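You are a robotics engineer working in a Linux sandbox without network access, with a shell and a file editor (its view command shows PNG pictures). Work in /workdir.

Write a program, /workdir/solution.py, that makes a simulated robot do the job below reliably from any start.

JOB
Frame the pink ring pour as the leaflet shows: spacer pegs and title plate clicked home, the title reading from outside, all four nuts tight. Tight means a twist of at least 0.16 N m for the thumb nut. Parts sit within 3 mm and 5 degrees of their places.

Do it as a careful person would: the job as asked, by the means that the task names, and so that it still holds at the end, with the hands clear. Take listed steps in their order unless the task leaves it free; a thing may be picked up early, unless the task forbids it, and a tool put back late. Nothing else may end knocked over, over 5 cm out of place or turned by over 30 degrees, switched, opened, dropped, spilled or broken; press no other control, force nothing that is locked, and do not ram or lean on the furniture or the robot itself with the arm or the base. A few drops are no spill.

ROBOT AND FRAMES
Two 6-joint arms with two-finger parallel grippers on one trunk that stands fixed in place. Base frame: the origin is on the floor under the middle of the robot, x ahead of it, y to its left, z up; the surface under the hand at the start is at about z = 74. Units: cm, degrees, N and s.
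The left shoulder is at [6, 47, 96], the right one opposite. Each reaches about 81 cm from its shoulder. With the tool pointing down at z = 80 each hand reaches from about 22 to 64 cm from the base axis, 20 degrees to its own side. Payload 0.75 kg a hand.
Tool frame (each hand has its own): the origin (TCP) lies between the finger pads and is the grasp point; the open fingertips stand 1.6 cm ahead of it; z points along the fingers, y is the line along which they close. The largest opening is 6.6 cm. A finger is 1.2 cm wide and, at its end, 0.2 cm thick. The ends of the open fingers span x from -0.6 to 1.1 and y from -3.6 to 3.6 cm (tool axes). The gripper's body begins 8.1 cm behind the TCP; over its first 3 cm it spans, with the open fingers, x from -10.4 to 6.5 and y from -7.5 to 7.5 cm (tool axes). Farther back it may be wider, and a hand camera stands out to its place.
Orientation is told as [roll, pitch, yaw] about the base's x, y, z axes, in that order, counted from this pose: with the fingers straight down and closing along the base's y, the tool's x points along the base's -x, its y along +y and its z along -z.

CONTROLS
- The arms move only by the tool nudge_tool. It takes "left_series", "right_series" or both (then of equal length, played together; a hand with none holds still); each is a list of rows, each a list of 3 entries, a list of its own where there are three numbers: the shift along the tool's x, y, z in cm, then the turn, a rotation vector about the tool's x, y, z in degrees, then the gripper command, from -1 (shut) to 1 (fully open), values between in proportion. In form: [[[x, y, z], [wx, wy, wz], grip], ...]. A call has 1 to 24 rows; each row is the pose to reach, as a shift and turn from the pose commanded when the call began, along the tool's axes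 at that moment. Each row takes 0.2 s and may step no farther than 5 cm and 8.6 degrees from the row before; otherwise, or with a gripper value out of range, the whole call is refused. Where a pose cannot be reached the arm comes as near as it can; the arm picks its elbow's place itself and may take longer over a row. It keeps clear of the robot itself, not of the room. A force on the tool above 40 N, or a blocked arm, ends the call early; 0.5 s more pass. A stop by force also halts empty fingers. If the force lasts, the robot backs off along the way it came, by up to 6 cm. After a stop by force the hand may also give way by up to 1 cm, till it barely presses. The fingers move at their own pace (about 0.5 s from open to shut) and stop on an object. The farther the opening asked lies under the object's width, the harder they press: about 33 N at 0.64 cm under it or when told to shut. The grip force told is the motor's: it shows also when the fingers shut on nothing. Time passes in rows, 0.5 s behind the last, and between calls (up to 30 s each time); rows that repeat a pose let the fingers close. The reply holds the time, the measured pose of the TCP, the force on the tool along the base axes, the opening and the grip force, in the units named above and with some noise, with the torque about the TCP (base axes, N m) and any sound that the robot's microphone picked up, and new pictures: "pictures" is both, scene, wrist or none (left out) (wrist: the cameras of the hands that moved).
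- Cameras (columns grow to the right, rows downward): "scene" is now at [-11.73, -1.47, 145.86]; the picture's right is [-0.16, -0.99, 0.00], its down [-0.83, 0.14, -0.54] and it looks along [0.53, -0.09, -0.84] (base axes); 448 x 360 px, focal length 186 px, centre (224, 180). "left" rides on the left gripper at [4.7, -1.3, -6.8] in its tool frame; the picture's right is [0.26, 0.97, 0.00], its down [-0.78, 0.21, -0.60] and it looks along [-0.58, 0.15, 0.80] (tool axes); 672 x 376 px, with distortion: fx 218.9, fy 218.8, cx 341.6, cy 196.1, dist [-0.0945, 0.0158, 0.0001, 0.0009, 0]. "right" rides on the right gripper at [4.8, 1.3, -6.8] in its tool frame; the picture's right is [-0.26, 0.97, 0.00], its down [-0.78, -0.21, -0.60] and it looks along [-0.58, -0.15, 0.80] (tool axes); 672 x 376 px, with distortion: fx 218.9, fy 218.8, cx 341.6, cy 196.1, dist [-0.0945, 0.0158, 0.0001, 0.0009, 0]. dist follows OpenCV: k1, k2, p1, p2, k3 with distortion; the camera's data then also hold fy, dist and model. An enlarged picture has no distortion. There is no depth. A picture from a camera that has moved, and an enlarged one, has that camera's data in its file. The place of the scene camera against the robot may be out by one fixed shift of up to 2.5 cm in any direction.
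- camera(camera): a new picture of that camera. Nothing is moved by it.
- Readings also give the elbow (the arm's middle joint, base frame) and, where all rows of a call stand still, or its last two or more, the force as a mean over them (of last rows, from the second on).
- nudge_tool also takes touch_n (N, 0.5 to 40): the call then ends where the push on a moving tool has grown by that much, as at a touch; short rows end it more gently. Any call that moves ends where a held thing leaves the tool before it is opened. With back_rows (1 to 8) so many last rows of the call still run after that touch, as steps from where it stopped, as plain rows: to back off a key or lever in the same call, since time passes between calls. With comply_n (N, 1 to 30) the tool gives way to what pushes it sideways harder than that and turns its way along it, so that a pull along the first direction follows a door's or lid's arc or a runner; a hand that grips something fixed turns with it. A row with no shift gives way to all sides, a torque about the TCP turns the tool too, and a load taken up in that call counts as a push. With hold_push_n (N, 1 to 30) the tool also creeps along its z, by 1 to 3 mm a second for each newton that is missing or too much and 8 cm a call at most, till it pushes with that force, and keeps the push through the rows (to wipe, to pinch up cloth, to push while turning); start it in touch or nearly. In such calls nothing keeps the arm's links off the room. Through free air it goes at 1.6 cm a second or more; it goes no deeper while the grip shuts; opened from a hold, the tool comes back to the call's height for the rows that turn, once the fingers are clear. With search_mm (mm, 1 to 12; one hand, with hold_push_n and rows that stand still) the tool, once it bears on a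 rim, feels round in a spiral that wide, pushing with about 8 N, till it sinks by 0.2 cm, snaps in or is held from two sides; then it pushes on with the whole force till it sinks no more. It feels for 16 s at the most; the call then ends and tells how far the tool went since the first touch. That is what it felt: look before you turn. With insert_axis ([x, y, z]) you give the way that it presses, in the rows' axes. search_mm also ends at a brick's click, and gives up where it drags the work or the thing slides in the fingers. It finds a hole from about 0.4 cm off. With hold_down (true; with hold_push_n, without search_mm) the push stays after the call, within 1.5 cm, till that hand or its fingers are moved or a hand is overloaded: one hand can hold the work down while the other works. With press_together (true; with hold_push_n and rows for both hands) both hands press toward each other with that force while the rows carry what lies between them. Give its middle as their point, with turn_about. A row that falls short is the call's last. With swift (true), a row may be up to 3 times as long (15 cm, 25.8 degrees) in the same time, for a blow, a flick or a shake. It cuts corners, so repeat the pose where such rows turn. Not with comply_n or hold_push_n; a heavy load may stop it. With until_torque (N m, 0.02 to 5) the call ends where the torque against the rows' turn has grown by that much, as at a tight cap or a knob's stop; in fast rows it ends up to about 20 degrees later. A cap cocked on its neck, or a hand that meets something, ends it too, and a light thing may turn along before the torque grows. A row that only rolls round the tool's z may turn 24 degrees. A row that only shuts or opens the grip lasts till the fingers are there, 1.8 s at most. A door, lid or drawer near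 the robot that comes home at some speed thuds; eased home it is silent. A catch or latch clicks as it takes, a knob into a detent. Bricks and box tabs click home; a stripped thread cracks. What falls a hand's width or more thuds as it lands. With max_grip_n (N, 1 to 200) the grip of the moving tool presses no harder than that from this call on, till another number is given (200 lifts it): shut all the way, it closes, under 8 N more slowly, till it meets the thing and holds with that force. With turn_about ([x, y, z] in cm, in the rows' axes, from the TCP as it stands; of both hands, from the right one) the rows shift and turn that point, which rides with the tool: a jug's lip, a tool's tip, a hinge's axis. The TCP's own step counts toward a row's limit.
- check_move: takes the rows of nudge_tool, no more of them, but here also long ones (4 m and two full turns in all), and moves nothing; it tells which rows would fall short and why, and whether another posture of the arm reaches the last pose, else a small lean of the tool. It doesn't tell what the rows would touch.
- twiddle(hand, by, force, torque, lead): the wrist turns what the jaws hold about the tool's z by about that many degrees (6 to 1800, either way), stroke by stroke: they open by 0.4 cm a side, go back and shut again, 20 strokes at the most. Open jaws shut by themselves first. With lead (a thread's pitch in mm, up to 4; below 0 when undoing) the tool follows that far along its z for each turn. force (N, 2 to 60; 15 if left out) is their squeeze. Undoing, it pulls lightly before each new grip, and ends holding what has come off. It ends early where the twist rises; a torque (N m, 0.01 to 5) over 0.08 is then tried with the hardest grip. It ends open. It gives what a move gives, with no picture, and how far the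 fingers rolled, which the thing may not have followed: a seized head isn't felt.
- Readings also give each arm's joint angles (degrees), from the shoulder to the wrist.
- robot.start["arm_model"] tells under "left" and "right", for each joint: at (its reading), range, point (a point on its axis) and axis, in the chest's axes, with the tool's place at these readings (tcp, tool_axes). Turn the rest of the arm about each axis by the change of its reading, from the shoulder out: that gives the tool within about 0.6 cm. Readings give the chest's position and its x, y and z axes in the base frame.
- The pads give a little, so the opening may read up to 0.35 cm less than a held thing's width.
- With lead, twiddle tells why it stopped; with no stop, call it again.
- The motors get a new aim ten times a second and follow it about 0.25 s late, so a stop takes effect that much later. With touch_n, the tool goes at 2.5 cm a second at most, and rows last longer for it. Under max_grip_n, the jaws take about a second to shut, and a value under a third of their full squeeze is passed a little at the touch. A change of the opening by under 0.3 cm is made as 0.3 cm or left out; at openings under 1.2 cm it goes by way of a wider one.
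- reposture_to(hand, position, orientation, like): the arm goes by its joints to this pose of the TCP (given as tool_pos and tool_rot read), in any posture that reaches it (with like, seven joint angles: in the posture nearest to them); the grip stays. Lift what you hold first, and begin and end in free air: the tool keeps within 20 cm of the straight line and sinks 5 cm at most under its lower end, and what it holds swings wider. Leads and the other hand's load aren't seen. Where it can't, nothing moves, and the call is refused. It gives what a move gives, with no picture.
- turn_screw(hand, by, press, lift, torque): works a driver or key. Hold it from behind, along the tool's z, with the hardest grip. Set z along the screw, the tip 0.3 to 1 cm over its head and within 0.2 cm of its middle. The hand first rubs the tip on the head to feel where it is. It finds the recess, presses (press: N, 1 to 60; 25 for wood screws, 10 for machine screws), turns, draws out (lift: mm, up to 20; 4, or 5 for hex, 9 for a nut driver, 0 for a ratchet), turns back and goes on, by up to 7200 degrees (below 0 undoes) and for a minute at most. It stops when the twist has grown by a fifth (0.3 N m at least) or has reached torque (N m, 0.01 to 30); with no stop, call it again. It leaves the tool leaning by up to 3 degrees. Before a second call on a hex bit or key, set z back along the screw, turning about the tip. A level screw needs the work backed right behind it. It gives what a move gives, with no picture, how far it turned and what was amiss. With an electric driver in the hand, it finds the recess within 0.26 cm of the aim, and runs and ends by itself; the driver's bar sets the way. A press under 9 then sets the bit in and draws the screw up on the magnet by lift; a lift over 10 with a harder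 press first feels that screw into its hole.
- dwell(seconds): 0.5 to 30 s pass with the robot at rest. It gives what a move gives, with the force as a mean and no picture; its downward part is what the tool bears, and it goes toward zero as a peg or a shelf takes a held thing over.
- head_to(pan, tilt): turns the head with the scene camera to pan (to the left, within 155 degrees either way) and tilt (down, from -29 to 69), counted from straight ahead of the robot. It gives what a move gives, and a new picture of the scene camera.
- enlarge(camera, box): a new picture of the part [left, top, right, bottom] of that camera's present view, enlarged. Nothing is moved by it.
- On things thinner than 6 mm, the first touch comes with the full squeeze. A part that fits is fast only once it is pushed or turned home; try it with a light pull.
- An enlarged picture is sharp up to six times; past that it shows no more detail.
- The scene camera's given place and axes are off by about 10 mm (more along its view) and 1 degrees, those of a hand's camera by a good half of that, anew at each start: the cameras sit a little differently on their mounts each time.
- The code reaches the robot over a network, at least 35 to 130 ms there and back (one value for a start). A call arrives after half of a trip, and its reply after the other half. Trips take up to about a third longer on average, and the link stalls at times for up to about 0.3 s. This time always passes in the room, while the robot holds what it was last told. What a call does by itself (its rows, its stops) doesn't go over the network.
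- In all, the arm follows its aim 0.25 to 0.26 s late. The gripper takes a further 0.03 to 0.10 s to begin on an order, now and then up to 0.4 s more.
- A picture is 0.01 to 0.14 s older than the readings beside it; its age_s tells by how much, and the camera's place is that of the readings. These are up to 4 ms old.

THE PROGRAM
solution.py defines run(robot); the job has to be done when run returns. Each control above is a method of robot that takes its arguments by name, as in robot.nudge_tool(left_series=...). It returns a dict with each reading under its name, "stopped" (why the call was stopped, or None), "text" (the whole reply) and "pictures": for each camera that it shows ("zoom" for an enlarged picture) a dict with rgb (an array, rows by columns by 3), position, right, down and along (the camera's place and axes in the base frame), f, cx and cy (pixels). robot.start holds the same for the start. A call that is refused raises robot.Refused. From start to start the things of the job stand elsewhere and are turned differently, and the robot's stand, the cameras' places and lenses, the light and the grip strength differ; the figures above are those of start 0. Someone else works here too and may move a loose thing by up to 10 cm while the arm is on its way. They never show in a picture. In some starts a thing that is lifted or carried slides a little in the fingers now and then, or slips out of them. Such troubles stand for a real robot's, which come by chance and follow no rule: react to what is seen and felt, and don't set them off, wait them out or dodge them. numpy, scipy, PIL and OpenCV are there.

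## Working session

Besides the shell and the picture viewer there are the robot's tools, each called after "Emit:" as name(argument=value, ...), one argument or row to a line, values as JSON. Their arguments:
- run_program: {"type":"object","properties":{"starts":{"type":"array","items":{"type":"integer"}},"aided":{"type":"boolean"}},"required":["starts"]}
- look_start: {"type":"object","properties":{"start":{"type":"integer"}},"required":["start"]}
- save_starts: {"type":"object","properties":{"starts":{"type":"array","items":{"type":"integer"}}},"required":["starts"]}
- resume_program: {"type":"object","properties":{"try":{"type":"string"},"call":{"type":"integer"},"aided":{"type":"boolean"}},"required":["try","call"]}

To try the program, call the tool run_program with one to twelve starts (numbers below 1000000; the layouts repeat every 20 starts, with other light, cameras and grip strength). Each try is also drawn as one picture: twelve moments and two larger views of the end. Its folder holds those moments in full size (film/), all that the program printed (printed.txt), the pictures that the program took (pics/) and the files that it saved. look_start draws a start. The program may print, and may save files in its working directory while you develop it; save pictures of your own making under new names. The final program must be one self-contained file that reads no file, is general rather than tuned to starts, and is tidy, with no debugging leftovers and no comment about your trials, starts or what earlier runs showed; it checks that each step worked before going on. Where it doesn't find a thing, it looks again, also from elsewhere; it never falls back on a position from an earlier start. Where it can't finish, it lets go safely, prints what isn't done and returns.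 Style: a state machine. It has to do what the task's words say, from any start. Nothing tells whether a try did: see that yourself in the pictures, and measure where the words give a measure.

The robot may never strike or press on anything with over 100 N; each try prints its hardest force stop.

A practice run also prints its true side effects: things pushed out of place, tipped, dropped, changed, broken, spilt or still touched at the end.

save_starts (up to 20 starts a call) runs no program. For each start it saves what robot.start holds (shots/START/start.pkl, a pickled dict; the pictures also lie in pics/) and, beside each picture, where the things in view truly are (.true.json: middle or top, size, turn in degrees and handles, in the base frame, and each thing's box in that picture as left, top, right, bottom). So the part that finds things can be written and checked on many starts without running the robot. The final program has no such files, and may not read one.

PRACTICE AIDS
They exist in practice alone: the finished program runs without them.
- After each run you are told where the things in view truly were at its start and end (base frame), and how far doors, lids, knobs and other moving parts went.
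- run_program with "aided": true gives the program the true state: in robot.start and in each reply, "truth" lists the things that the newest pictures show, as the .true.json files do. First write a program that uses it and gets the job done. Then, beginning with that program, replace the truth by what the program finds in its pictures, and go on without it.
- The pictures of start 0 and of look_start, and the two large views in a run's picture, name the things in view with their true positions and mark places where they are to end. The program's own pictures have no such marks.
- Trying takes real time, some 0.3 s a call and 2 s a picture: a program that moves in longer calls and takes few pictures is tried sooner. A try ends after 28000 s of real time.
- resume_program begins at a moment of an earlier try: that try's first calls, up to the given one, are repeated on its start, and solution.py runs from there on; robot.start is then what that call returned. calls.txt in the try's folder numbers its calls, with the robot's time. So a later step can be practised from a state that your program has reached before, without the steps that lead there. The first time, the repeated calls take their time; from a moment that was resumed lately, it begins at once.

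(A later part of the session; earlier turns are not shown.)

```bash
cd /workdir && cat src/c_*.py src/d_*.py
```

```text
# ---------------------------------------------------------------------------- arms

LIMITS = np.array([[-170, 170], [-100, 67], [21, 174], [-170, 170], [-100, 122], [-170, 170]])
FRICTION = np.array([0.21, 0.72, 0.33, 0.08, 0.08, 0.18])
STIFFNESS = np.array([350.0, 370, 350, 90, 100, 90])  # N cm for each degree
UPPER_ARM, FOREARM, HAND = np.array([6.0, 0, 30]), 30.0, 20.0
MOUNTS = {"left": twist([4.755, -1.262, -6.769, -31.163, -23.97, 72.403]),
          "right": twist([4.755, 1.244, -6.756, -25.679, -33.346, 100.768])}
WIDEST = 6.6
TIP = np.array([0.25, 0.0, 1.6])
FINGER = np.array([(x, y, z) for z, xs, ys in ((1.65, (-0.3, 0.85), (0, 0.2)), (-4.0, (-2.5, 2.5), (0.5, 2.5)),
                                                (-5.5, (-2.9, 2.9), (0.65, 2.8)), (-7.3, (-2.1, 2.1), (0.7, 2.8)))
                   for x in xs for y in ys])
SLIDE = Box((-2.1, -7.6, -10.2), (2.1, 7.6, -7.3))


def hand_solids(width):
    return [Hull((FINGER + [0, width / 2, 0]) * [1, side, 1]) for side in (-1, 1)] + [SLIDE]


def hand_points(width):
    """Points on the hand's surface: its fingers, their slide, the camera and the motor."""
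    points = []
    for z in (1.6, 1.1, 0.5, -0.2, -1, -1.8, -2.6, -3.3, -4):
        share = (1.65 - z) / 5.65
        for x in np.linspace(-0.3 - 2.2 * share, 0.85 + 1.65 * share, 3 + int(4 * share)):
            points += [(x, side * (width / 2 + y), z) for side in (-1, 1) for y in (0.5 * share, 0.2 + 2.3 * share)]
    for xs, ys, z in (((-2.1, 0, 2.1), np.linspace(-7.6, 7.6, 13), -7.3), ((4, 5.2, 6.5), np.linspace(-3, 3, 6), -6.5),
                      ((-10.4, -8, -6), (-2, 0, 2), -10.3)):
        points += [(x, y, z) for x in xs for y in ys]
    return np.array(points)


def holding(point, spin=0.0, tilt=0.0):
    """The tool pose that has its fingertips round a point, leaning about the line along which they close."""
    R = rot_z(spin) @ rot_y(-tilt) @ TOOL_DOWN
    return pose(R, point - R @ TIP)


class Arm:
    """One arm, moved in true poses: its joints' zero errors, sag and friction are made up for."""

    def __init__(self, robot, name):
        self.robot, self.name, self.side = robot, name, 1 if name == "right" else -1
        self.shoulder = np.array([6.0, -47.0 * self.side, 96.0])
        self.offsets, self.mount = np.zeros(6), MOUNTS[name]
        self.play, self.trim, self.brace = np.zeros((3, 6))
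        self.grip, self.aim, self.synced, self.heard = 1.0, None, False, []
        self._read(robot.start)
        self.goal = self.tool()

    # kinematics

    def _chain(self, q):
        swing = rot_z(self.side * q[0])
        elbow = self.shoulder + swing @ rot_y(q[1]) @ UPPER_ARM
        forearm = swing @ rot_y(q[1] + q[2])
        roll = forearm @ rot_z(self.side * q[3])
        return elbow, elbow + FOREARM * forearm[:, 2], forearm, roll, roll @ rot_y(q[4]) @ rot_z(self.side * q[5])

    def forward(self, q):
        _, wrist, _, _, R = self._chain(q)
        return pose(R, wrist + HAND * R[:, 2])

    def backward(self, T, flipped=False):
        """The joints for a tool pose. Beyond its reach the arm points at the pose, stretched out."""
        wrist = T[:3, 3] - HAND * T[:3, 2] - self.shoulder
        upper, crook = np.linalg.norm(UPPER_ARM), np.arctan2(UPPER_ARM[0], UPPER_ARM[2])
        bend = np.arccos(np.clip((wrist @ wrist - upper ** 2 - FOREARM ** 2) / (2 * upper * FOREARM), -1, 1))
        lift = (np.arctan2(np.hypot(wrist[0], wrist[1]), wrist[2]) - crook
                - np.arctan2(FOREARM * np.sin(bend), upper + FOREARM * np.cos(bend)))
        lift, elbow = np.degrees([lift, bend + crook])
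        M, f = (rot_z(heading(wrist)) @ rot_y(lift + elbow)).T @ T[:3, :3], -1 if flipped else 1
        return np.array([self.side * heading(wrist), lift, elbow, self.side * heading(f * M[:2, 2]),
                         f * tilt_of(M), self.side * heading([-f * M[2, 0], f * M[2, 1]])])

    def joints_for(self, T):
        return self.backward(T) - self.offsets

    def slack(self, T):
        """How many degrees the joint nearest its limit has left at a true pose; below 0 it is out of reach."""
        true = self.backward(T)
        q = true - self.offsets
        off_body = 8 * (T[0, 3] - 10 * T[0, 2] - 24)
        return min((q - LIMITS[:, 0]).min(), (LIMITS[:, 1] - q).min(), true[2] - LIMITS[2, 0], q[4] - 12, off_body)

    def strain(self, T):
        """How awkward a pose is for this arm."""
        slack = self.slack(T)
        return np.inf if slack < 4 else max(25 - slack, 0) / 10 + (self.backward(T)[5] / 120) ** 2

    def stretch(self, T):
        """A cost for working far from the shoulder."""
        return max(np.hypot(*(T[:3, 3] - HAND * T[:3, 2] - self.shoulder)[:2]) - 52, 0) / 4

    def _sag(self, q):
        elbow, wrist, forearm, roll, R = self._chain(q)

        def load(arm, axis):
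            return np.cross(arm, -UP) @ axis / 30

        pitch, hand, camera = forearm[:, 1], 10 * R[:, 2], 5 * R[:, 0]
        return np.array([0, 0.54 + load(0.9 * (elbow - self.shoulder), pitch),
                         0.2 + load(0.45 * (wrist - elbow) + 0.5 * hand, pitch),
                         load(1.4 * hand - 0.3 * camera, self.side * forearm[:, 2]),
                         load(0.4 * hand - 0.5 * camera, roll[:, 1]) - 0.06, load(0.5 * camera, self.side * R[:, 2])])

    # readings

    def _read(self, reply):
        name = self.name
        R = Rotation.from_euler("xyz", reply[name + "_tool_rot"], degrees=True).as_matrix() @ TOOL_DOWN
        self.joints = self.backward(pose(R, reply[name + "_tool_pos"]))
        self.width, self.force = reply[name + "_width"], np.array(reply[name + "_contact_force"])
        self.stopped, self.text = reply.get("stopped"), reply.get("text", "")
        self.heard += re.findall(r"heard: (.*)", self.text)

    def call(self, control, **arguments):
        reply = getattr(self.robot, control)(**arguments)
        self._read(reply)
        return reply

    def tool(self):
        return self.forward(self.joints + self.offsets)

    def place_camera(self, picture):
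        """Give a picture of this hand its true camera pose, and the fingers that stand in its view."""
        picture.joints = self.backward(picture.told @ inverse(MOUNTS[self.name]))
        picture.tool = self.forward(picture.joints + self.offsets)
        picture.camera = picture.tool @ self.mount
        picture.blockers = [(hand_solids(picture.width), picture.tool)]
        return picture

    def _picture(self, data):
        picture = Picture(data)
        picture.width = self.width
        return self.place_camera(picture)

    def look(self):
        return self._picture(self.robot.camera(camera=self.name)["pictures"][self.name])

    def look_closer(self, wide, point, size):
        """An enlarged picture that shows about `size` cm around a point of the present view `wide`."""
        rows, columns = wide.rgb.shape[:2]
        half = np.clip(size / 2 * wide.focal[0] / np.linalg.norm(point - wide.camera[:3, 3]), 32, rows / 2)
        half = np.array([half * 1.3, half])
        centre = np.clip(wide.pixels(point), half, [columns, rows] - half)
        box = [int(v) for v in np.r_[centre - half, centre + half]]
        return self._picture(self.robot.enlarge(camera=self.name, box=box)["pictures"]["zoom"])

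    # motion

    def _command(self, q):
        return self.forward(q - self._sag(q) + FRICTION * self.play + self.trim + self.brace)

    def resync(self):
        """In free air: give the motors an aim whose value is known, at the place where the arm is."""
        self.trim[:], self.brace[:], self.goal = 0, 0, self.tool()
        self.aim = self._command(self.joints)
        angles = Rotation.from_matrix(self.aim[:3, :3] @ TOOL_DOWN).as_euler("xyz", degrees=True)
        self.call("reposture_to", hand=self.name, position=self.aim[:3, 3].tolist(), orientation=angles.tolist(),
                  like=np.insert(self.joints, 2, 0).tolist())
        self.synced = True

    def lose_aim(self):
        """After a stop the robot aims at about the pose that it reads."""
        self.trim[:], self.play[:], self.brace[:] = 0, 0, 0
        self.goal, self.aim, self.synced = self.tool(), self.forward(self.joints), False

    def _check(self):
        if self.stopped or "out of reach" in self.text:
            self.lose_aim()
            raise Setback(f"the {self.name} arm was stopped: {self.stopped or 'out of reach'}")

    def send(self, aims):
        """Play a list of commanded poses."""
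        steps = []
        for aim in aims:
            last = steps[-1] if steps else self.aim
            change = twist_of(inverse(last) @ aim)
            n = int(max(np.linalg.norm(change[:3]) / 4.8, np.linalg.norm(change[3:]) / 8.3)) + 1
            steps += [between(last, aim, (i + 1) / n) for i in range(n)]
        for first in range(0, len(steps), 24):
            batch = steps[first:first + 24]
            changes = [twist_of(inverse(self.aim) @ aim) for aim in batch]
            rows = [[change[:3].tolist(), change[3:].tolist(), self.grip] for change in changes]
            self.call("nudge_tool", **{self.name + "_series": rows})
            self.aim = batch[-1]
            self._check()

    def follow(self, path, rest=0):
        """Go through a list of true poses, one for each row, and stay at the last for `rest` more rows."""
        aims, before = [], self.joints_for(self.goal)
        for T in path:
            q = self.joints_for(T)
            self.play = np.clip(self.play + (q - before) / 0.15, -1, 1)
            aims.append(self._command(q))
            before = q
        self.goal = path[-1]
        self.send(aims + aims[-1:] * rest)

    def line(self, goal, step=2.5, swing=6.0):
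        change = twist_of(inverse(self.goal) @ goal)
        n = int(max(np.linalg.norm(change[:3]) / step, np.linalg.norm(change[3:]) / swing)) + 1
        return [between(self.goal, goal, (i + 1) / n) for i in range(n)]

    def move(self, goal, step=2.5, rest=0):
        """Go straight to a true pose."""
        self.follow(self.line(goal, step), rest)

    def _slopes(self, point):
        """How a point of the tool moves, in cm for each degree of each joint."""
        q = self.joints + self.offsets
        here = apply(self.forward(q), point)
        return np.stack([apply(self.forward(q + 0.1 * axis), point) - here for axis in np.eye(6)], 1) / 0.1

    def _steer(self, point, miss, spin):
        """Trim the aim against a miss of a point of the tool. It uses the wrist, which barely sticks."""
        slopes, change = self._slopes(point), np.zeros(6)
        error = self.joints_for(self.goal)[0] - self.joints[0]
        change[0] = error * (abs(error) > 0.25)
        change[3:5] = np.linalg.lstsq(slopes[:, 3:5], miss - slopes @ change, rcond=0.2)[0]
        spin -= turn_of(self.forward(self.joints + self.offsets + change) @ inverse(self.tool()))[2]
        change[5] = self.side * spin / min(self.goal[2, 2], -0.5)
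        self.play = np.where(abs(change) > 0.08, np.sign(change), self.play)
        self.trim = np.clip(self.trim + 0.8 * change, -2.5, 2.5)

    def line_up(self, goal, point=TIP, axis=UP, tolerance=0.06, spin_tolerance=1.5):
        """Come down an axis to a pose in small steps, steering a point of the tool. Tells how far above it ended.

        The arm never goes back up, so the friction in its big joints keeps its direction.
        """
        lift = (apply(self.goal, point) - apply(goal, point)) @ axis
        for _ in range(10):
            miss = apply(goal, point) - apply(self.tool(), point)
            above, spin = -miss @ axis, turn_of(goal @ inverse(self.tool()))[2]
            miss += above * axis
            on_line = np.linalg.norm(miss) < tolerance and abs(spin) < spin_tolerance
            if (on_line and above < 0.12) or lift < -0.8:
                break
            if above > 0.12:
                lift -= min(above, max(0.3, above / 2))
            if not on_line:
                self._steer(point, miss, spin)
            self.follow([shift(*lift * axis) @ goal], rest=2)
        return (apply(self.tool(), point) - apply(goal, point)) @ axis

    def wiggle(self, radius):
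        """Circle the fingertips twice round their goal, by the wrist alone."""
        slopes, q = np.linalg.pinv(self._slopes(TIP)[:2, 3:5], 0.2), self.joints_for(self.goal)
        offsets = [slopes @ rot_z(45 * k)[:2, 0] * radius * min(k / 6, 1) * (k < 17) for k in range(1, 19)]
        self.send([self._command(q + [0, 0, 0, *offset, 0]) for offset in offsets])

    def roll(self, angle, sink=0.0, pace=23.0, **options):
        """Turn the hand about its own axis while it sinks along it. Tells whether the torque ended the turn."""
        shares = np.linspace(0, 1, int(abs(angle) / pace) + 2)[1:]
        rows = [[[0, 0, sink * share], [0, 0, angle * share], self.grip] for share in shares.tolist()]
        self.call("nudge_tool", **{self.name + "_series": rows}, **options)
        change = twist([0, 0, sink, 0, 0, angle])
        self.aim, self.goal = self.aim @ change, self.goal @ change
        if "torque" in (self.stopped or ""):
            self.lose_aim()
            return True
        self._check()
        return False

    def push(self, force, point=TIP, rest=2):
        """Wind the joints up so that a point of the tool pushes with a force (base axes) without tilting the hand."""
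        before, after = self.brace, np.degrees(self._slopes(point)).T @ force / STIFFNESS
        aims, rows = [], int(abs(after - before).max() / 0.5) + 1
        for share in np.linspace(0, 1, rows + 1)[1:]:
            self.brace = before + share * (after - before)
            aims.append(self._command(self.joints_for(self.goal)))
        self.send(aims + aims[-1:] * rest)

    def travel(self, goal, height, rest=0, step=3.5):
        """Rise to `height`, swing round the shoulder to above the goal, and come down to it."""
        start = self.goal
        top = max(height, min(start[2, 3], goal[2, 3]))
        a, b = (shift(z=max(top - T[2, 3], 0)) @ T for T in (start, goal))
        qa, qb = self.backward(a), self.backward(b)
        n = int(max(np.linalg.norm(a[:3, 3] - b[:3, 3]) / step, abs(qa - qb).max() / (2.1 * step))) + 2
        path = self.line(a, 0.8 * step)
        for share in np.linspace(0, 1, n + 1)[1:]:
            T = self.forward(qa + share * (qb - qa))
            T[2, 3] = max(T[2, 3], a[2, 3] + share * (b[2, 3] - a[2, 3]))
            path.append(T)
        n = int(np.linalg.norm(b[:3, 3] - goal[:3, 3]) / (0.7 * step)) + 1
        path += [between(b, goal, (i + 1) / n) for i in range(n)]
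        self.trim[:] = 0
        self.follow(path, rest)

    def set_opening(self, width):
        """The fingers go to this opening during the next move."""
        self.grip = float(np.clip(2 * width / WIDEST - 1, -1, 1))

    def open_to(self, width):
        self.set_opening(width)
        self.send([self.aim] * 2)

    def withdraw(self, way=5.5):
        """Draw the fingers straight back, into free air."""
        self.move(self.goal @ shift(z=-way), 1.2, rest=3)
        if not self.synced:
            self.resync()

    def park(self):
        goal = pose(rot_z(10 * self.side) @ TOOL_DOWN, self.shoulder + [20, 0, 6])
        if distance(self.goal, goal) > 1:
            self.travel(goal, 96, step=4.5)


# ---------------------------------------------------------------------------- the kit
# Origins: the frame back's top face, a peg's disc top, a nut's top, the plate's face, a rail's and the picture's foot.

BACK_HEIGHT, STUD_TOP, STUD_AT, GROMMET_AT, RAIL_HEIGHT = 1.1, 3.8, 9.8, 4.25, 2.8
CORNERS = np.array([(-1, -1), (-1, 1), (1, 1), (1, -1)])
SLAB = [Box((-11, -11, -0.88), (11, 11, 0), DARK, 0.4)]
STUDS = ([Cone(corner * STUD_AT, (0, 3.5), 0.285, BLUISH, 8, (False, False)) for corner in CORNERS]
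         + [Cone(corner * STUD_AT, STUD_TOP, 0.2, None, 8) for corner in CORNERS])
GROMMETS = ([Cone(corner * GROMMET_AT, 0, 0.76, LIGHT, 16) for corner in CORNERS]
            + [Cone(corner * GROMMET_AT, 0, 0.37, DARK, 12) for corner in CORNERS])
BACK = SLAB + STUDS + GROMMETS
PEG = [Cone((0, 0), (-0.8, 0), 1.3, LIGHT, 40), Cone((0, 0), (0, 0.3), 0.7, None, 12, (True, False), 0),
       Cone((0, 0), (0.3, 1.1), (0.7, 0.2), None, 14, (False, True), 0.2)]
NUT = [Cone((0, 0), (-1.2, -0.1), 0.99, WARM, 32, (True, False), 0.15), Cone((0, 0), 0, 0.935, None, 32),
       Cone((0, 0), 0, 0.333, DARK, 16)]
PLATE = [Box((-0.79, -2.9, -0.49), (0.79, 2.9, 0), WARM, 0.2)]
TITLE = np.array([[mark == "#" for mark in row] for row in (
    "########...##..###...##...#######.......#######....######...###....##..########.......###....######.",
    "##.....##..##..####..##..##.....#.......##....##.###....###.###....##..##....##......#.##........##.",
    "########...##..#..##.##..##...####......########.##......##.###....##..########........##.......##..",
    "##...###...##..#...####..##.....##......##.......###....###.###....##..##..###.........##......##...",
    "##.....##..##..#....###...########......##.........#######...#######...##....##......######...##....")], np.float32)
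PAINTING = [Box((-7.6, -7.6, 0), (7.6, 7.6, 1.8), None, 0.4)]


def rail_shape(low, high):
    """A rail whose half laps lie between these heights."""
    return ([Box((-8.56, -1.2, 0), (8.56, 1.2, RAIL_HEIGHT), WARM, 0.4),
             Box((-11, -1.2, low), (-8.56, 1.2, high), WARM, 0.25), Box((8.56, -1.2, low), (11, 1.2, high), WARM, 0.25)]
            + [Cone((end * STUD_AT, 0), high, 0.44, DARK, 12) for end in (-1, 1)])


LOWER_RAIL, UPPER_RAIL = rail_shape(0, 1.37), rail_shape(1.43, RAIL_HEIGHT)
PLATE_HOLES = [Cone((side * 1.8, 0), RAIL_HEIGHT, 0.3, DARK, 12) for side in (-1, 1)]


# The work board, about the middle of the frame's place on it: its top, the racks for the small parts, the bars
# that carry the picture, the table, and the room that the leaflet behind it takes up.
BOARD = [Box((-18.5, -38, -0.6), (15, 38, 0), None, 1.0, False)]
RACKS = [Box((-11.5, 14.3, 0), (-8.9, 32.7, 0.9), WARM), Box((-16.2, -2.6, 0), (-14.8, 2.6, 0.7), WARM)]
BARS = [Box((-4.2, y - 0.6, 0), (10, y + 0.6, 2.4), WARM) for y in (20.5, 26.5)]
TABLE = [Box((-20, -90, -5), (60, 90, -0.6))]
LEAFLET = [Box((17 + 0.7 * z, -45, z), (60, 45, z + 3)) for z in range(0, 24, 3)]


class Kind:
    """A sort of part: its looks, how it may lie, and how the fingers may hold it.

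    `half` is half its length and width, `rest` the height of its origin when it stands on level ground, `turns`
    are the turns that leave it unchanged, and `tilts` the ways it may lean. Each hold is a cost, the width between
    the fingers and a tool pose in the part's axes; the fingers open `spare` wider than that. `mounting` are the
    holds by which it can be put on the frame. `lying` and `held` are the freedoms of its fits.
    """

    def __init__(self, name, shape, half, rest, turns, tilts, holds, spare, lying, held, mounting=None):
        self.name, self.shape, self.rest, self.spare = name, shape, rest, spare
        self.holds, self.mounting, self.lying, self.held = holds, mounting or holds, lying, held
        self.size, self.small = 2 * max(half) + 2.2, max(half) < 4
        xs, ys = (np.linspace(-h, h, 3 + int(h)) for h in half)
        self.footprint = np.array([(x, y, 0.3 - rest) for x in xs for y in ys])
        self.turns = [flat(0, 0, 0, angle) for angle in turns]
        self.tilts = [np.eye(4)] + [twist([0, 0, 0, *tilt]) for tilt in tilts]


def round_kind(name, shape, radius, rest, tilt, depth, mounting=None):
    tilts = [rot_z(azimuth) @ [tilt, 0, 0] for azimuth in range(0, 360, 60)]
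    holds = [((angle / 16) ** 2, 2 * radius, holding((0, 0, abs(angle) / 200 - depth), 0, angle))
             for angle in range(-32, 33, 8)]
    return Kind(name, shape, (radius, radius), rest, range(0, 360, 15), tilts, holds, 1.1,
                (1, 1, 1, 15, 15, 0.1), (0.3, 0.3, 0.3, 5, 5, 0.1), mounting)


def rail_kind(name, shape):
    holds = [(abs(tilt) / 10 + (abs(x) / 4.5) ** 2, 2.4, holding((x, 0, 1.75), 0, tilt))
             for x in (-6, -4.5, -2.5, 0, 2.5, 4.5, 6) for tilt in (-25, -12, 0, 12, 25)]
    return Kind(name, shape, (11, 1.2), 0, (0, 180), [], holds, 0.8,
                (1, 1, 0.03, 0.2, 0.2, 5), (0.3, 0.1, 0.15, 0.4, 1, 1))


def plate_hold(spin, tilt):
    """The fingertips stay above the plate's underside, so that they can push it home."""
    return holding((0, 0, 0.5 * np.sin(np.radians(abs(tilt))) - 0.47), spin, tilt)


NUT_GRIP = pose(TOOL_DOWN, (0, 0, 0.75))
PEGS = round_kind("spacer peg", PEG, 1.3, 1.5, 33, 0.62)
NUTS = round_kind("thumb nut", NUT, 1.0, 1.2, 25, 0.85, [(0, 2.0, NUT_GRIP)])
PLATES = Kind("title plate", PLATE, (0.8, 2.9), 1.1, (0,), [(0, roll, 0) for roll in (-55, -30, 30, 55)],
              [((tilt / 16) ** 2, 1.58, plate_hold(spin, tilt)) for spin in (-90, 90) for tilt in range(-32, 33, 8)]
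              + [(1.5 + (tilt / 20) ** 2, 5.8, plate_hold(spin, tilt)) for spin in (0, 180) for tilt in range(-48, 49, 8)],
              0.8, (1, 1, 1, 15, 15, 10), (0.3, 0.3, 0.3, 5, 5, 3))
DRILLED_RAILS, LOWER_RAILS = rail_kind("drilled rail", LOWER_RAIL), rail_kind("lower rail", LOWER_RAIL)
UPPER_RAILS = rail_kind("upper rail", UPPER_RAIL)
PAINTINGS = Kind("picture", PAINTING, (7.6, 7.6), 0, (0,), [], [], WIDEST, (1, 1, 0.3, 2, 2, 3), (1, 1, 0.5, 4, 2, 3))


class Thing:
    def __init__(self, kind, T):
        self.kind, self.pose = kind, T

    def solid(self):
        return self.kind.shape, self.pose


class Seat:
    """A place on the frame back for a part of some kind."""

    def __init__(self, kind, x, y, z, yaw=0):
        self.kind, self.pose = kind, flat(x, y, z, yaw)


PEG_SEATS = [Seat(PEGS, *corner * GROMMET_AT, 0.8) for corner in CORNERS[::-1]]
PAINTING_SEAT = Seat(PAINTINGS, 0, 0, 0.8)
LOWER_SEATS = [Seat(DRILLED_RAILS, -STUD_AT, 0, 0, 90), Seat(LOWER_RAILS, STUD_AT, 0, 0, 90)]
UPPER_SEATS = [Seat(UPPER_RAILS, 0, side * STUD_AT, 0) for side in (-1, 1)]
NUT_SEATS = [Seat(NUTS, *corner * STUD_AT, RAIL_HEIGHT + 1.2) for corner in CORNERS]
PLATE_SEAT = Seat(PLATES, -STUD_AT, 0, RAIL_HEIGHT + 0.5)
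STEPS = [PEG_SEATS, [PAINTING_SEAT], LOWER_SEATS, UPPER_SEATS, NUT_SEATS, [PLATE_SEAT]]  # in the leaflet's order
SEATS = [seat for step in STEPS for seat in step]
```

```bash
cd /workdir && cat src/e_*.py src/f_*.py src/g_*.py
```

```text
# ---------------------------------------------------------------------------- finding the way around

TABLE_GUESS = 74.0
HEAD_AIMS = ((0, 50), (0, 42), (12, 50), (-12, 50))


class Overview:
    """The head camera. Its true pose is taken from its view of the frame back."""

    def __init__(self, robot):
        self.robot, self.correction, self.wide = robot, np.eye(4), None

    def look(self, T, low, high):
        """An enlarged picture of a level patch, given by its corners in the axes of T."""
        self.wide.camera = self.correction @ self.wide.told
        pixels = self.wide.pixels(apply(T, [(x, y, 0) for x in (low[0], high[0]) for y in (low[1], high[1])]))
        box = np.clip([pixels.min(0), pixels.max(0) + 1], 0, self.wide.rgb.shape[1::-1]).astype(int).ravel()
        picture = Picture(self.robot.enlarge(camera="scene", box=box.tolist())["pictures"]["zoom"])
        picture.camera = self.correction @ picture.told
        return picture

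    def find_back(self):
        """Look for a dark square on lighter ground. Gives the frame back's pose as this camera has it."""
        self.wide = Picture(self.robot.camera(camera="scene")["pictures"]["scene"])
        z = TABLE_GUESS + 1.7
        grid = np.stack(np.meshgrid(np.arange(20.0, 80), np.arange(-45.0, 46), [z], indexing="ij"), -1)[:, :, 0]
        light = np.log(self.wide.colours(grid).mean(-1) + 5)
        contrast = (cv2.blur(light, (29, 29)) - cv2.blur(light, (21, 21)))[12:-12, 12:-12]
        middle = grid[12:-12, 12:-12][np.unravel_index(contrast.argmax(), contrast.shape)]
        picture = self.look(flat(*middle), (-18, -18), (20, 18))
        fit = best_back(picture, flat(*middle), 30, (0, -5, 5, -12, 12))
        if fit.quality < 0.7:
            raise Setback("the frame back is not to be seen")
        return fit.pose


def best_back(picture, guess, reach, yaws):
    """Fit the bare frame back, freely in space, from a few first guesses."""
    best = None
    for yaw in yaws:
        start = slide_to_edges(picture, BACK, guess @ flat(0, 0, 0, yaw), reach, keep_level=False)
        fit = Fit([picture], BACK, start, (3, 3, 3, 5, 5, 5), (12, 8, 5, 3, 2, 2))
        if best is None or fit.quality > best.quality:
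            best = fit
        if best.quality > 0.88:
            break
    return best


class Calibration:
    """Finds the joints' zero errors, the hand cameras' seats and the frame back's pose from pictures of it."""

    VIEWS = 9
    SPREAD = np.array([3.0] * 6 + [0.5] * 3 + [0.6] * 3)
    NOISE = np.diag(np.array([0.06] * 3 + [0.15] * 3) ** 2)

    def __init__(self, arms, back):
        self.arms, self.views = arms, []
        self.first = np.r_[back[:2, 3], TABLE_GUESS + 1.7, yaw_of(back)]
        self.errors, self.back = np.zeros(28), flat(*self.first)

    def viewpoints(self, arm):
        """Reachable poses from which the hand sees the frame back, as unlike each other as they can be."""
        rng, centre, poses = np.random.default_rng(0), self.back[:3, 3], []
        outward = heading(centre - arm.shoulder)
        while len(poses) < 150:
            R = (lean(outward + rng.uniform(-50, 50), rng.choice([0, 0, 15, 30]))
                 @ rot_z(outward / 2 + rng.uniform(-80, 80)) @ TOOL_DOWN)
            sight = R @ [-0.4, 0, 0.92]
            T = pose(R, centre + [*rng.uniform(-6, 6, 2), 0] + sight / sight[2] * rng.uniform(11, 19))
            if arm.slack(T) > 8:
                poses.append(T)
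        joints = np.array([arm.backward(T) for T in poses]) / [8, 15, 25, 20, 20, 50]
        chosen = [int(np.argmax([T[2, 3] - tilt_of(T @ pose(TOOL_DOWN)) for T in poses]))]
        while len(chosen) < self.VIEWS:
            chosen.append(int(np.linalg.norm(joints[:, None] - joints[chosen], axis=2).min(1).argmax()))
        return [poses[i] for i in chosen[:1] + sorted(chosen[1:], key=lambda i: joints[i, 5])]

    def learn(self, arm):
        """Tells how many pictures could be used."""
        used = 0
        for goal in self.viewpoints(arm):
            arm.travel(goal, 0, rest=3)
            picture = arm.look()
            fit = best_back(picture, self.back, 64 if used == 0 else 30, (0, -4, 4, -8, 8))
            if fit.quality > 0.65 and fit.count > 80:
                weight = np.linalg.inv(np.linalg.cholesky(fit.spread + self.NOISE))
                self.views.append((arm, picture.joints, inverse(picture.camera) @ fit.pose, weight))
                self.solve()
                arm.goal, used = arm.tool(), used + 1
        return used

    def _take(self, errors):
        for arm, own in zip(self.arms, errors[:24].reshape(2, 12)):
            arm.offsets, arm.mount = own[:6].copy(), MOUNTS[arm.name] @ twist(own[6:])
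        self.errors, self.back = errors, flat(*(self.first + errors[24:]))

    def _misses(self, errors):
        self._take(errors)
        misses = [weight @ twist_of(inverse(self.back) @ arm.forward(joints + arm.offsets) @ arm.mount @ seen)
                  for arm, joints, seen, weight in self.views]
        return np.concatenate(misses + [errors / np.r_[self.SPREAD, self.SPREAD, 2, 2, 1, 2]])

    def solve(self):
        self._take(least_squares(self._misses, self.errors, loss="soft_l1", f_scale=2.5, max_nfev=12).x)


# ---------------------------------------------------------------------------- finding the parts

class Map:
    """Some pictures redrawn as a map of the work board, true for things at one height above it.

    `red`, `blue` and `light` are logarithmic, and counted from the board's own colour.
    """

    STEP = 0.2

    def __init__(self, pictures, board, height, others):
        xs, ys = np.arange(-20.6, 17, self.STEP), np.arange(-52, 52, self.STEP)
        local = np.stack(np.meshgrid(xs, ys, [height], indexing="ij"), -1)[:, :, 0]
        self.points, self.yaw, self.before_leaflet = apply(board, local), yaw_of(board), local[..., 0] < 15
        colour, nearest = np.ones(local.shape, np.float32), np.full(local.shape[:2], np.inf)
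        for picture in pictures:
            off_centre = abs(picture.pixels(self.points) / picture.rgb.shape[1::-1] - 0.5).max(-1)
            better = picture.shows(self.points) & (off_centre < nearest)
            better[better] = picture.unblocked(self.points[better], others, 0.3)
            colour[better], nearest[better] = picture.colours(self.points)[better], off_centre[better]
        self.seen, logs = nearest < np.inf, np.log(colour + 3)
        layers = np.stack([logs[..., 0] - logs[..., 1], logs[..., 2] - logs[..., 1], logs[..., 1]], -1)
        ground = layers[self.seen & (abs(local[..., 0] + 2) < 15) & (abs(local[..., 1]) < 37)]
        if len(ground) > 100:
            ground = ground[ground[:, 2] > np.percentile(ground[:, 2], 90) - 0.8]
            blueness = ground[:, 1] - ground[:, 0]
            layers -= np.median(ground[blueness >= np.percentile(blueness, 65)], 0)
        self.red, self.blue, self.light = np.moveaxis(layers, -1, 0)

    def like(self, red, blue, spread):
        return np.exp(-((self.red - red) ** 2 + (self.blue - blue) ** 2) / spread ** 2) * self.seen

    def brass(self):
        return np.clip(-self.blue - 1.5 * self.red, 0, 0.4) / 0.4 * (self.red > 0.12) * (self.light > -1) * self.seen

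    def patches(self, field, length, width, least, rim=0.0, clear=0.8):
        """The poses of patches of this size that a field fills, best first. What lies round them counts against."""
        span = np.arange(-length / 2 - 2, length / 2 + 2.1, self.STEP)
        xs, ys = np.meshgrid(span - span.mean(), span - span.mean(), indexing="ij")
        angles, scores = [0] if length == width else np.arange(-90, 90, 60 / length), []

        def off_axis(x, y, angle):
            along, across = np.tensordot(rot_z(-angle)[:2, :2], [x, y], 1)
            return np.hypot(np.maximum(abs(along) - (length - width) / 2, 0), across) - width / 2

        for angle in angles:
            off = off_axis(xs, ys, angle)
            inner, outer = off <= 0, abs(off - clear - 0.4) < 0.4
            kernel = inner / inner.sum() - rim * outer / outer.sum()
            scores.append(cv2.filter2D(field.astype(np.float32), -1, kernel, borderType=cv2.BORDER_CONSTANT))
        best, score, found = np.argmax(scores, 0), np.max(scores, 0), []
        while score.max() > least and len(found) < 8:
            place = np.unravel_index(score.argmax(), score.shape)
            point, yaw = self.points[place], angles[best[place]] + self.yaw
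            found.append(flat(*point, yaw))
            x, y, _ = np.moveaxis(self.points - point, -1, 0)
            score[off_axis(x, y, yaw) < 0.7 * width] = 0
        return found

    def small_things(self, back):
        """Pegs, nuts and the plate, each where it would be if it stood upright on the board."""
        brass = self.brass()
        nuts = self.patches((brass > 0.75) * 1.0, 1.8, 1.8, 0.42, 1.5)
        for T in nuts:
            brass[np.linalg.norm(self.points - T[:3, 3], axis=-1) < 1.7] = 0
        plates = [T @ flat(0, 0, 0, 90) for T in self.patches(np.minimum(brass / 0.45, 1), 5.4, 1.2, 0.25, 0.7)[:1]]
        white = self.like(0.1, -0.1, 0.075) * (self.light > -0.4)
        white[abs(apply(inverse(back), self.points)[..., :2]).max(-1) < 7] *= 0.72  # the grommets are white too
        pegs = self.patches(white * self.before_leaflet, 2.2, 2.2, 0.4, 1.0)
        return [Thing(kind, shift(z=kind.rest - 1) @ T) for kind, found in ((PEGS, pegs), (NUTS, nuts), (PLATES, plates))
                for T in found]


def find_painting(pictures, board, others):
    chart = Map(pictures, board, 4.2, others)
    pink = (chart.red + 0.6 * chart.blue > 0.27) * chart.seen
    fits = []
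    for T in chart.patches(pink, 15, 15, 0.3)[:1]:
        picture = facing(pictures, T)
        for yaw in (0, -8, 8, -18, 18, -30, 30):
            guess = slide_to_edges(picture, PAINTING, T @ flat(0, 0, -1.8, yaw), 24, others)
            fits.append(Fit([picture], PAINTING, guess, (2, 2, 0.1, 0.5, 0.5, 8), others=others))
    best = max(fits, key=lambda fit: fit.quality, default=None)
    return [Thing(PAINTINGS, best.pose)] if best and best.quality > 0.45 else []


def find_rails(pictures, board, others):
    chart, rails = Map(pictures, board, RAIL_HEIGHT, others), []
    for T in chart.patches(chart.like(0.32, -0.48, 0.11), 19, 2.2, 0.45, 0.2, 1.4):
        picture, fits = facing(pictures, T), []
        for shape in (LOWER_RAIL, UPPER_RAIL):
            for along in (-1.5, 1.5):
                guess = slide_to_edges(picture, shape, T @ shift(along, 0, -RAIL_HEIGHT), 12, others)
                fits.append((Fit([picture], shape, guess, (2, 2, 0.15, 4, 0.5, 4), (6, 4, 3, 2), others), shape))
        fit, shape = max(fits, key=lambda pair: pair[0].quality)
        if fit.quality > 0.66 and all(abs(apply(inverse(rail.pose), fit.pose[:3, 3])[1]) > 2 for rail in rails):
            kind = UPPER_RAILS if shape is UPPER_RAIL else DRILLED_RAILS if is_drilled(picture, fit.pose) else LOWER_RAILS
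            rails.append(Thing(kind, fit.pose))
    return rails


def is_drilled(picture, T):
    """Whether a rail has the plate's two dark holes in its top."""
    patch = np.stack(np.meshgrid(np.linspace(-0.7, 0.7, 15), np.linspace(-0.7, 0.7, 15), [RAIL_HEIGHT]), -1)[:, :, 0]
    lights = [picture.colours(apply(T, patch + [x, 0, 0])).mean(-1) for x in (-1.8, 1.8)]
    return all(light.min() < 0.72 * np.median(light) for light in lights)


def facing(pictures, T):
    """The picture that has a place nearest its middle."""
    return min(pictures, key=lambda picture: abs(picture.pixels(T[:3, 3]) / picture.rgb.shape[1::-1] - 0.5).max())


def legibility(picture, T):
    """How much the plate's face looks like its title, read the right way round."""
    face = np.stack(np.meshgrid(np.arange(0.45, -0.5, -0.05), np.arange(2.7, -2.75, -0.05), [0], indexing="ij"), -1)
    ink = -picture.colours(apply(T, face[:, :, 0])).mean(-1)
    return cv2.matchTemplate(ink, np.repeat(TITLE, 2, 0), cv2.TM_CCOEFF_NORMED).max()


def examine(thing, view, others, freedom=None):
    """Fit a thing to a hand's view of it: a wide picture and, for a small thing, an enlarged one."""
    kind, wide, freedom = thing.kind, view[0], thing.kind.lying if freedom is None else freedom
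    scale = wide.focal[0] / np.linalg.norm(thing.pose[:3, 3] - wide.camera[:3, 3])
    upright = levelled(thing.pose, thing.pose[2, 3])
    fits = []
    for guess in ([thing.pose] if tilt_of(thing.pose) > 2 else []) + [upright @ tilt for tilt in kind.tilts]:
        guess = slide_to_edges(wide, kind.shape, guess, int(1.6 * scale), others, keep_level=not kind.small)
        fits.append(Fit([wide], kind.shape, guess, freedom, (6, 4, 3, 2, 2), others))
    fits = sorted(fits, key=lambda fit: -fit.quality)[:3]
    fits = [Fit(view[-1:] if kind.small else view, kind.shape, fit.pose, freedom, (12, 8, 5, 3, 3), others) for fit in fits]
    if kind is PLATES:
        for fit in fits:
            fit.pose = max(fit.pose, fit.pose @ flat(0, 0, 0, 180), key=lambda T: legibility(view[-1], T))
            fit.quality = min(fit.quality + 0.1, legibility(view[-1], fit.pose) + 0.1)
    return max(fits, key=lambda fit: fit.quality)


# ---------------------------------------------------------------------------- what lies where

PIVOT, SWEEP = (1.4, 1.3), 15.6  # where on the board the frame can be turned, and the radius that this takes


class Bench:
    """What is known of the work board: the frame, which of its seats are filled, and the loose things."""

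    def __init__(self, overview, back, seen_back):
        self.overview = overview
        self.home = self.back = self.seen_back = back
        self.filled, self.loose = [], []
        overview.correction = back @ inverse(seen_back)
        self.board = back @ shift(z=-BACK_HEIGHT)
        self._find_board()

    def _find_board(self):
        """Fit the board. Being wide, it also tells the head camera's slant better than the frame back does."""
        pictures, others = self._tiles(), [(BACK, self.back)]
        best = None
        for x, y in sorted(np.ndindex(9, 9), key=lambda step: np.hypot(step[0] - 4, step[1] - 4)):
            guess = self.board @ shift(2.5 * (x - 4), 2.5 * (y - 4))
            fit = Fit(pictures, BOARD + RACKS, guess, (3, 3, 1, 2, 2, 3), (16, 12, 8, 5, 3, 2), others)
            best = fit if best is None or fit.quality > best.quality else best
            if best.quality > 0.6:
                break
        else:
            return
        offset = inverse(best.pose) @ self.back
        guess = best.pose @ levelled(offset, BACK_HEIGHT)
        guess = slide_to_edges(pictures[1], BACK, guess, 12)
        seen = Fit(pictures, BACK, guess, (2, 2, 0.01, 0.01, 0.01, 3)).pose
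        self.board = levelled(self.back @ inverse(seen) @ best.pose, self.board[2, 3])
        self.overview.correction = self.back @ inverse(seen) @ self.overview.correction

    def _tiles(self):
        return [self.overview.look(self.board @ shift(z=1), (-21, y - 17), (17, y + 17)) for y in (-31, 0, 31)]

    def frame(self):
        """The shape of the frame as far as it is built."""
        parts = [SEATS[i] for i in self.filled]
        hidden = PAINTING_SEAT in parts
        return SLAB + STUDS + ([] if hidden else GROMMETS) + [
            solid.placed(seat.pose) for seat in parts if not (hidden and seat.kind is PEGS) for solid in seat.kind.shape]

    def open_seats(self, seats):
        return [seat for seat in seats if SEATS.index(seat) not in self.filled]

    def fill(self, seat):
        self.filled.append(SEATS.index(seat))

    def ground(self):
        return [(BOARD + TABLE, self.board), (SLAB, self.back)]

    def obstacles(self, but=None):
        return ([(RACKS + BARS + LEAFLET, self.board), (self.frame()[len(SLAB):], self.back)]
                + [thing.solid() for thing in self.loose if thing is not but])

    def screens(self, but=None):
        """What may hide a thing from a camera."""
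        return [(RACKS, self.board), (self.frame(), self.back)] + [
            thing.solid() for thing in self.loose if thing is not but and not thing.kind.small]

    def station(self, yaw):
        """The frame's pose on the spot where it can be turned."""
        return flat(*apply(self.board, (*PIVOT, BACK_HEIGHT)), yaw)

    def drawn_out(self, station, azimuth, farthest):
        """The frame's pose when it is drawn from a station in some direction, as far as there is room."""
        rim = np.array([(x, y, -0.7) for x in np.linspace(-11, 11, 23) for y in np.linspace(-11, 11, 23)
                        if max(abs(x), abs(y)) > 10.9])
        poses = [shift(*rot_z(azimuth) @ [way, 0, 0]) @ station for way in range(farthest + 1)]
        others = [(RACKS + BARS, self.board)] + [thing.solid() for thing in self.loose
                                                 if self.sweep_gap(thing.kind, thing.pose) > 0.1]
        rims = np.array([apply(T, rim) for T in poses])
        blocked = (least_gap(rims, others) < 0.9) | (apply(inverse(self.board), rims)[..., 0].min(1) < BOARD[0].low[0])
        return poses[max(np.r_[blocked, True].argmax() - 1, 0)]

    def sweep_gap(self, kind, T):
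        return np.hypot(*(apply(T, kind.footprint) - self.station(0)[:3, 3])[:, :2].T).min() - SWEEP

    def free_spots(self, thing):
        """Level places on the board for a thing, clear of the other things and of the turning frame."""
        kind = thing.kind
        yaws = (0,) if len(kind.turns) > 2 else range(0, 360 // len(kind.turns), 45)
        spots = [self.board @ flat(x, y, kind.rest, yaw)
                 for x in np.arange(-16.8, 9, 2.4) for y in np.arange(-35, 36, 1.5) for yaw in yaws]
        feet = np.array([apply(T, kind.footprint) for T in spots])
        inside = abs(apply(inverse(self.board), feet) - BOARD[0].middle)[..., :2] < BOARD[0].high[:2] - BOARD[0].middle[:2] - 0.3
        clear = least_gap(feet, self.obstacles(thing) + [(SLAB, self.back), (SLAB, self.home)]) > 1.3
        return [T for T, free in zip(spots, inside.all((1, 2)) & clear) if free and self.sweep_gap(kind, T) > 1]

    def track_frame(self, picture, others=()):
        """Find the frame again: first where it was, then farther and farther off."""
        shape, freedom = self.frame(), (1.5, 1.5, 0.1, 0.3, 0.3, 3)
        best = Fit([picture], shape, self.back, freedom, others=others)
        tries = [(0.75, 24, yaw) for yaw in (0, -5, 5, -12, 12)] + [(0.55, 130, yaw) for yaw in range(-36, 37, 6)]
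        for enough, reach, yaw in tries:
            if best.quality < enough:
                guess = slide_to_edges(picture, shape, self.back @ flat(0, 0, 0, yaw), reach, others)
                best = max(best, Fit([picture], shape, guess, freedom, others=others), key=lambda fit: fit.quality)
        if best.quality < 0.55:
            raise Setback("the frame is not to be seen")
        self.back, self.seen_back = levelled(best.pose, self.home[2, 3]), best.pose
        return best

    def overhead(self, arm, others):
        """The head's pictures of the frame (one or none), tied to where a hand has just seen the frame."""
        picture = self.overview.look(shift(*self.back[:3, 3]), (-15, -15), (19, 15))
        picture.blockers = [(hand_solids(arm.width), arm.tool())]
        fit = Fit([picture], self.frame(), self.back, (1, 1, 0.02, 0.1, 0.1, 2), others=others)
        picture.camera = self.seen_back @ inverse(fit.pose) @ picture.camera
        return [picture] if fit.quality > 0.5 else []

    def things(self, kind):
        return [thing for thing in self.loose if thing.kind is kind]

    def spot_things(self, pictures):
        """The loose things in some pictures, as far as seats are open for them."""
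        built, found = [(self.frame()[len(SLAB):], self.back)], []
        if self.open_seats([PAINTING_SEAT]):
            found += find_painting(pictures, self.board, built)
        if self.open_seats(LOWER_SEATS + UPPER_SEATS):
            found += find_rails(pictures, self.board, [(RACKS, self.board), (self.frame(), self.back)]
                                + [thing.solid() for thing in found])
        hiding = built + [thing.solid() for thing in found]
        found += Map(pictures, self.board, 1.0, hiding).small_things(self.back)
        return [thing for thing in found if any(seat.kind is thing.kind for seat in self.open_seats(SEATS))]

    def survey(self):
        """Find the frame and list the loose things, with the head's camera."""
        pictures = self._tiles()
        self.track_frame(pictures[1])
        self.loose = self.spot_things(pictures)
```

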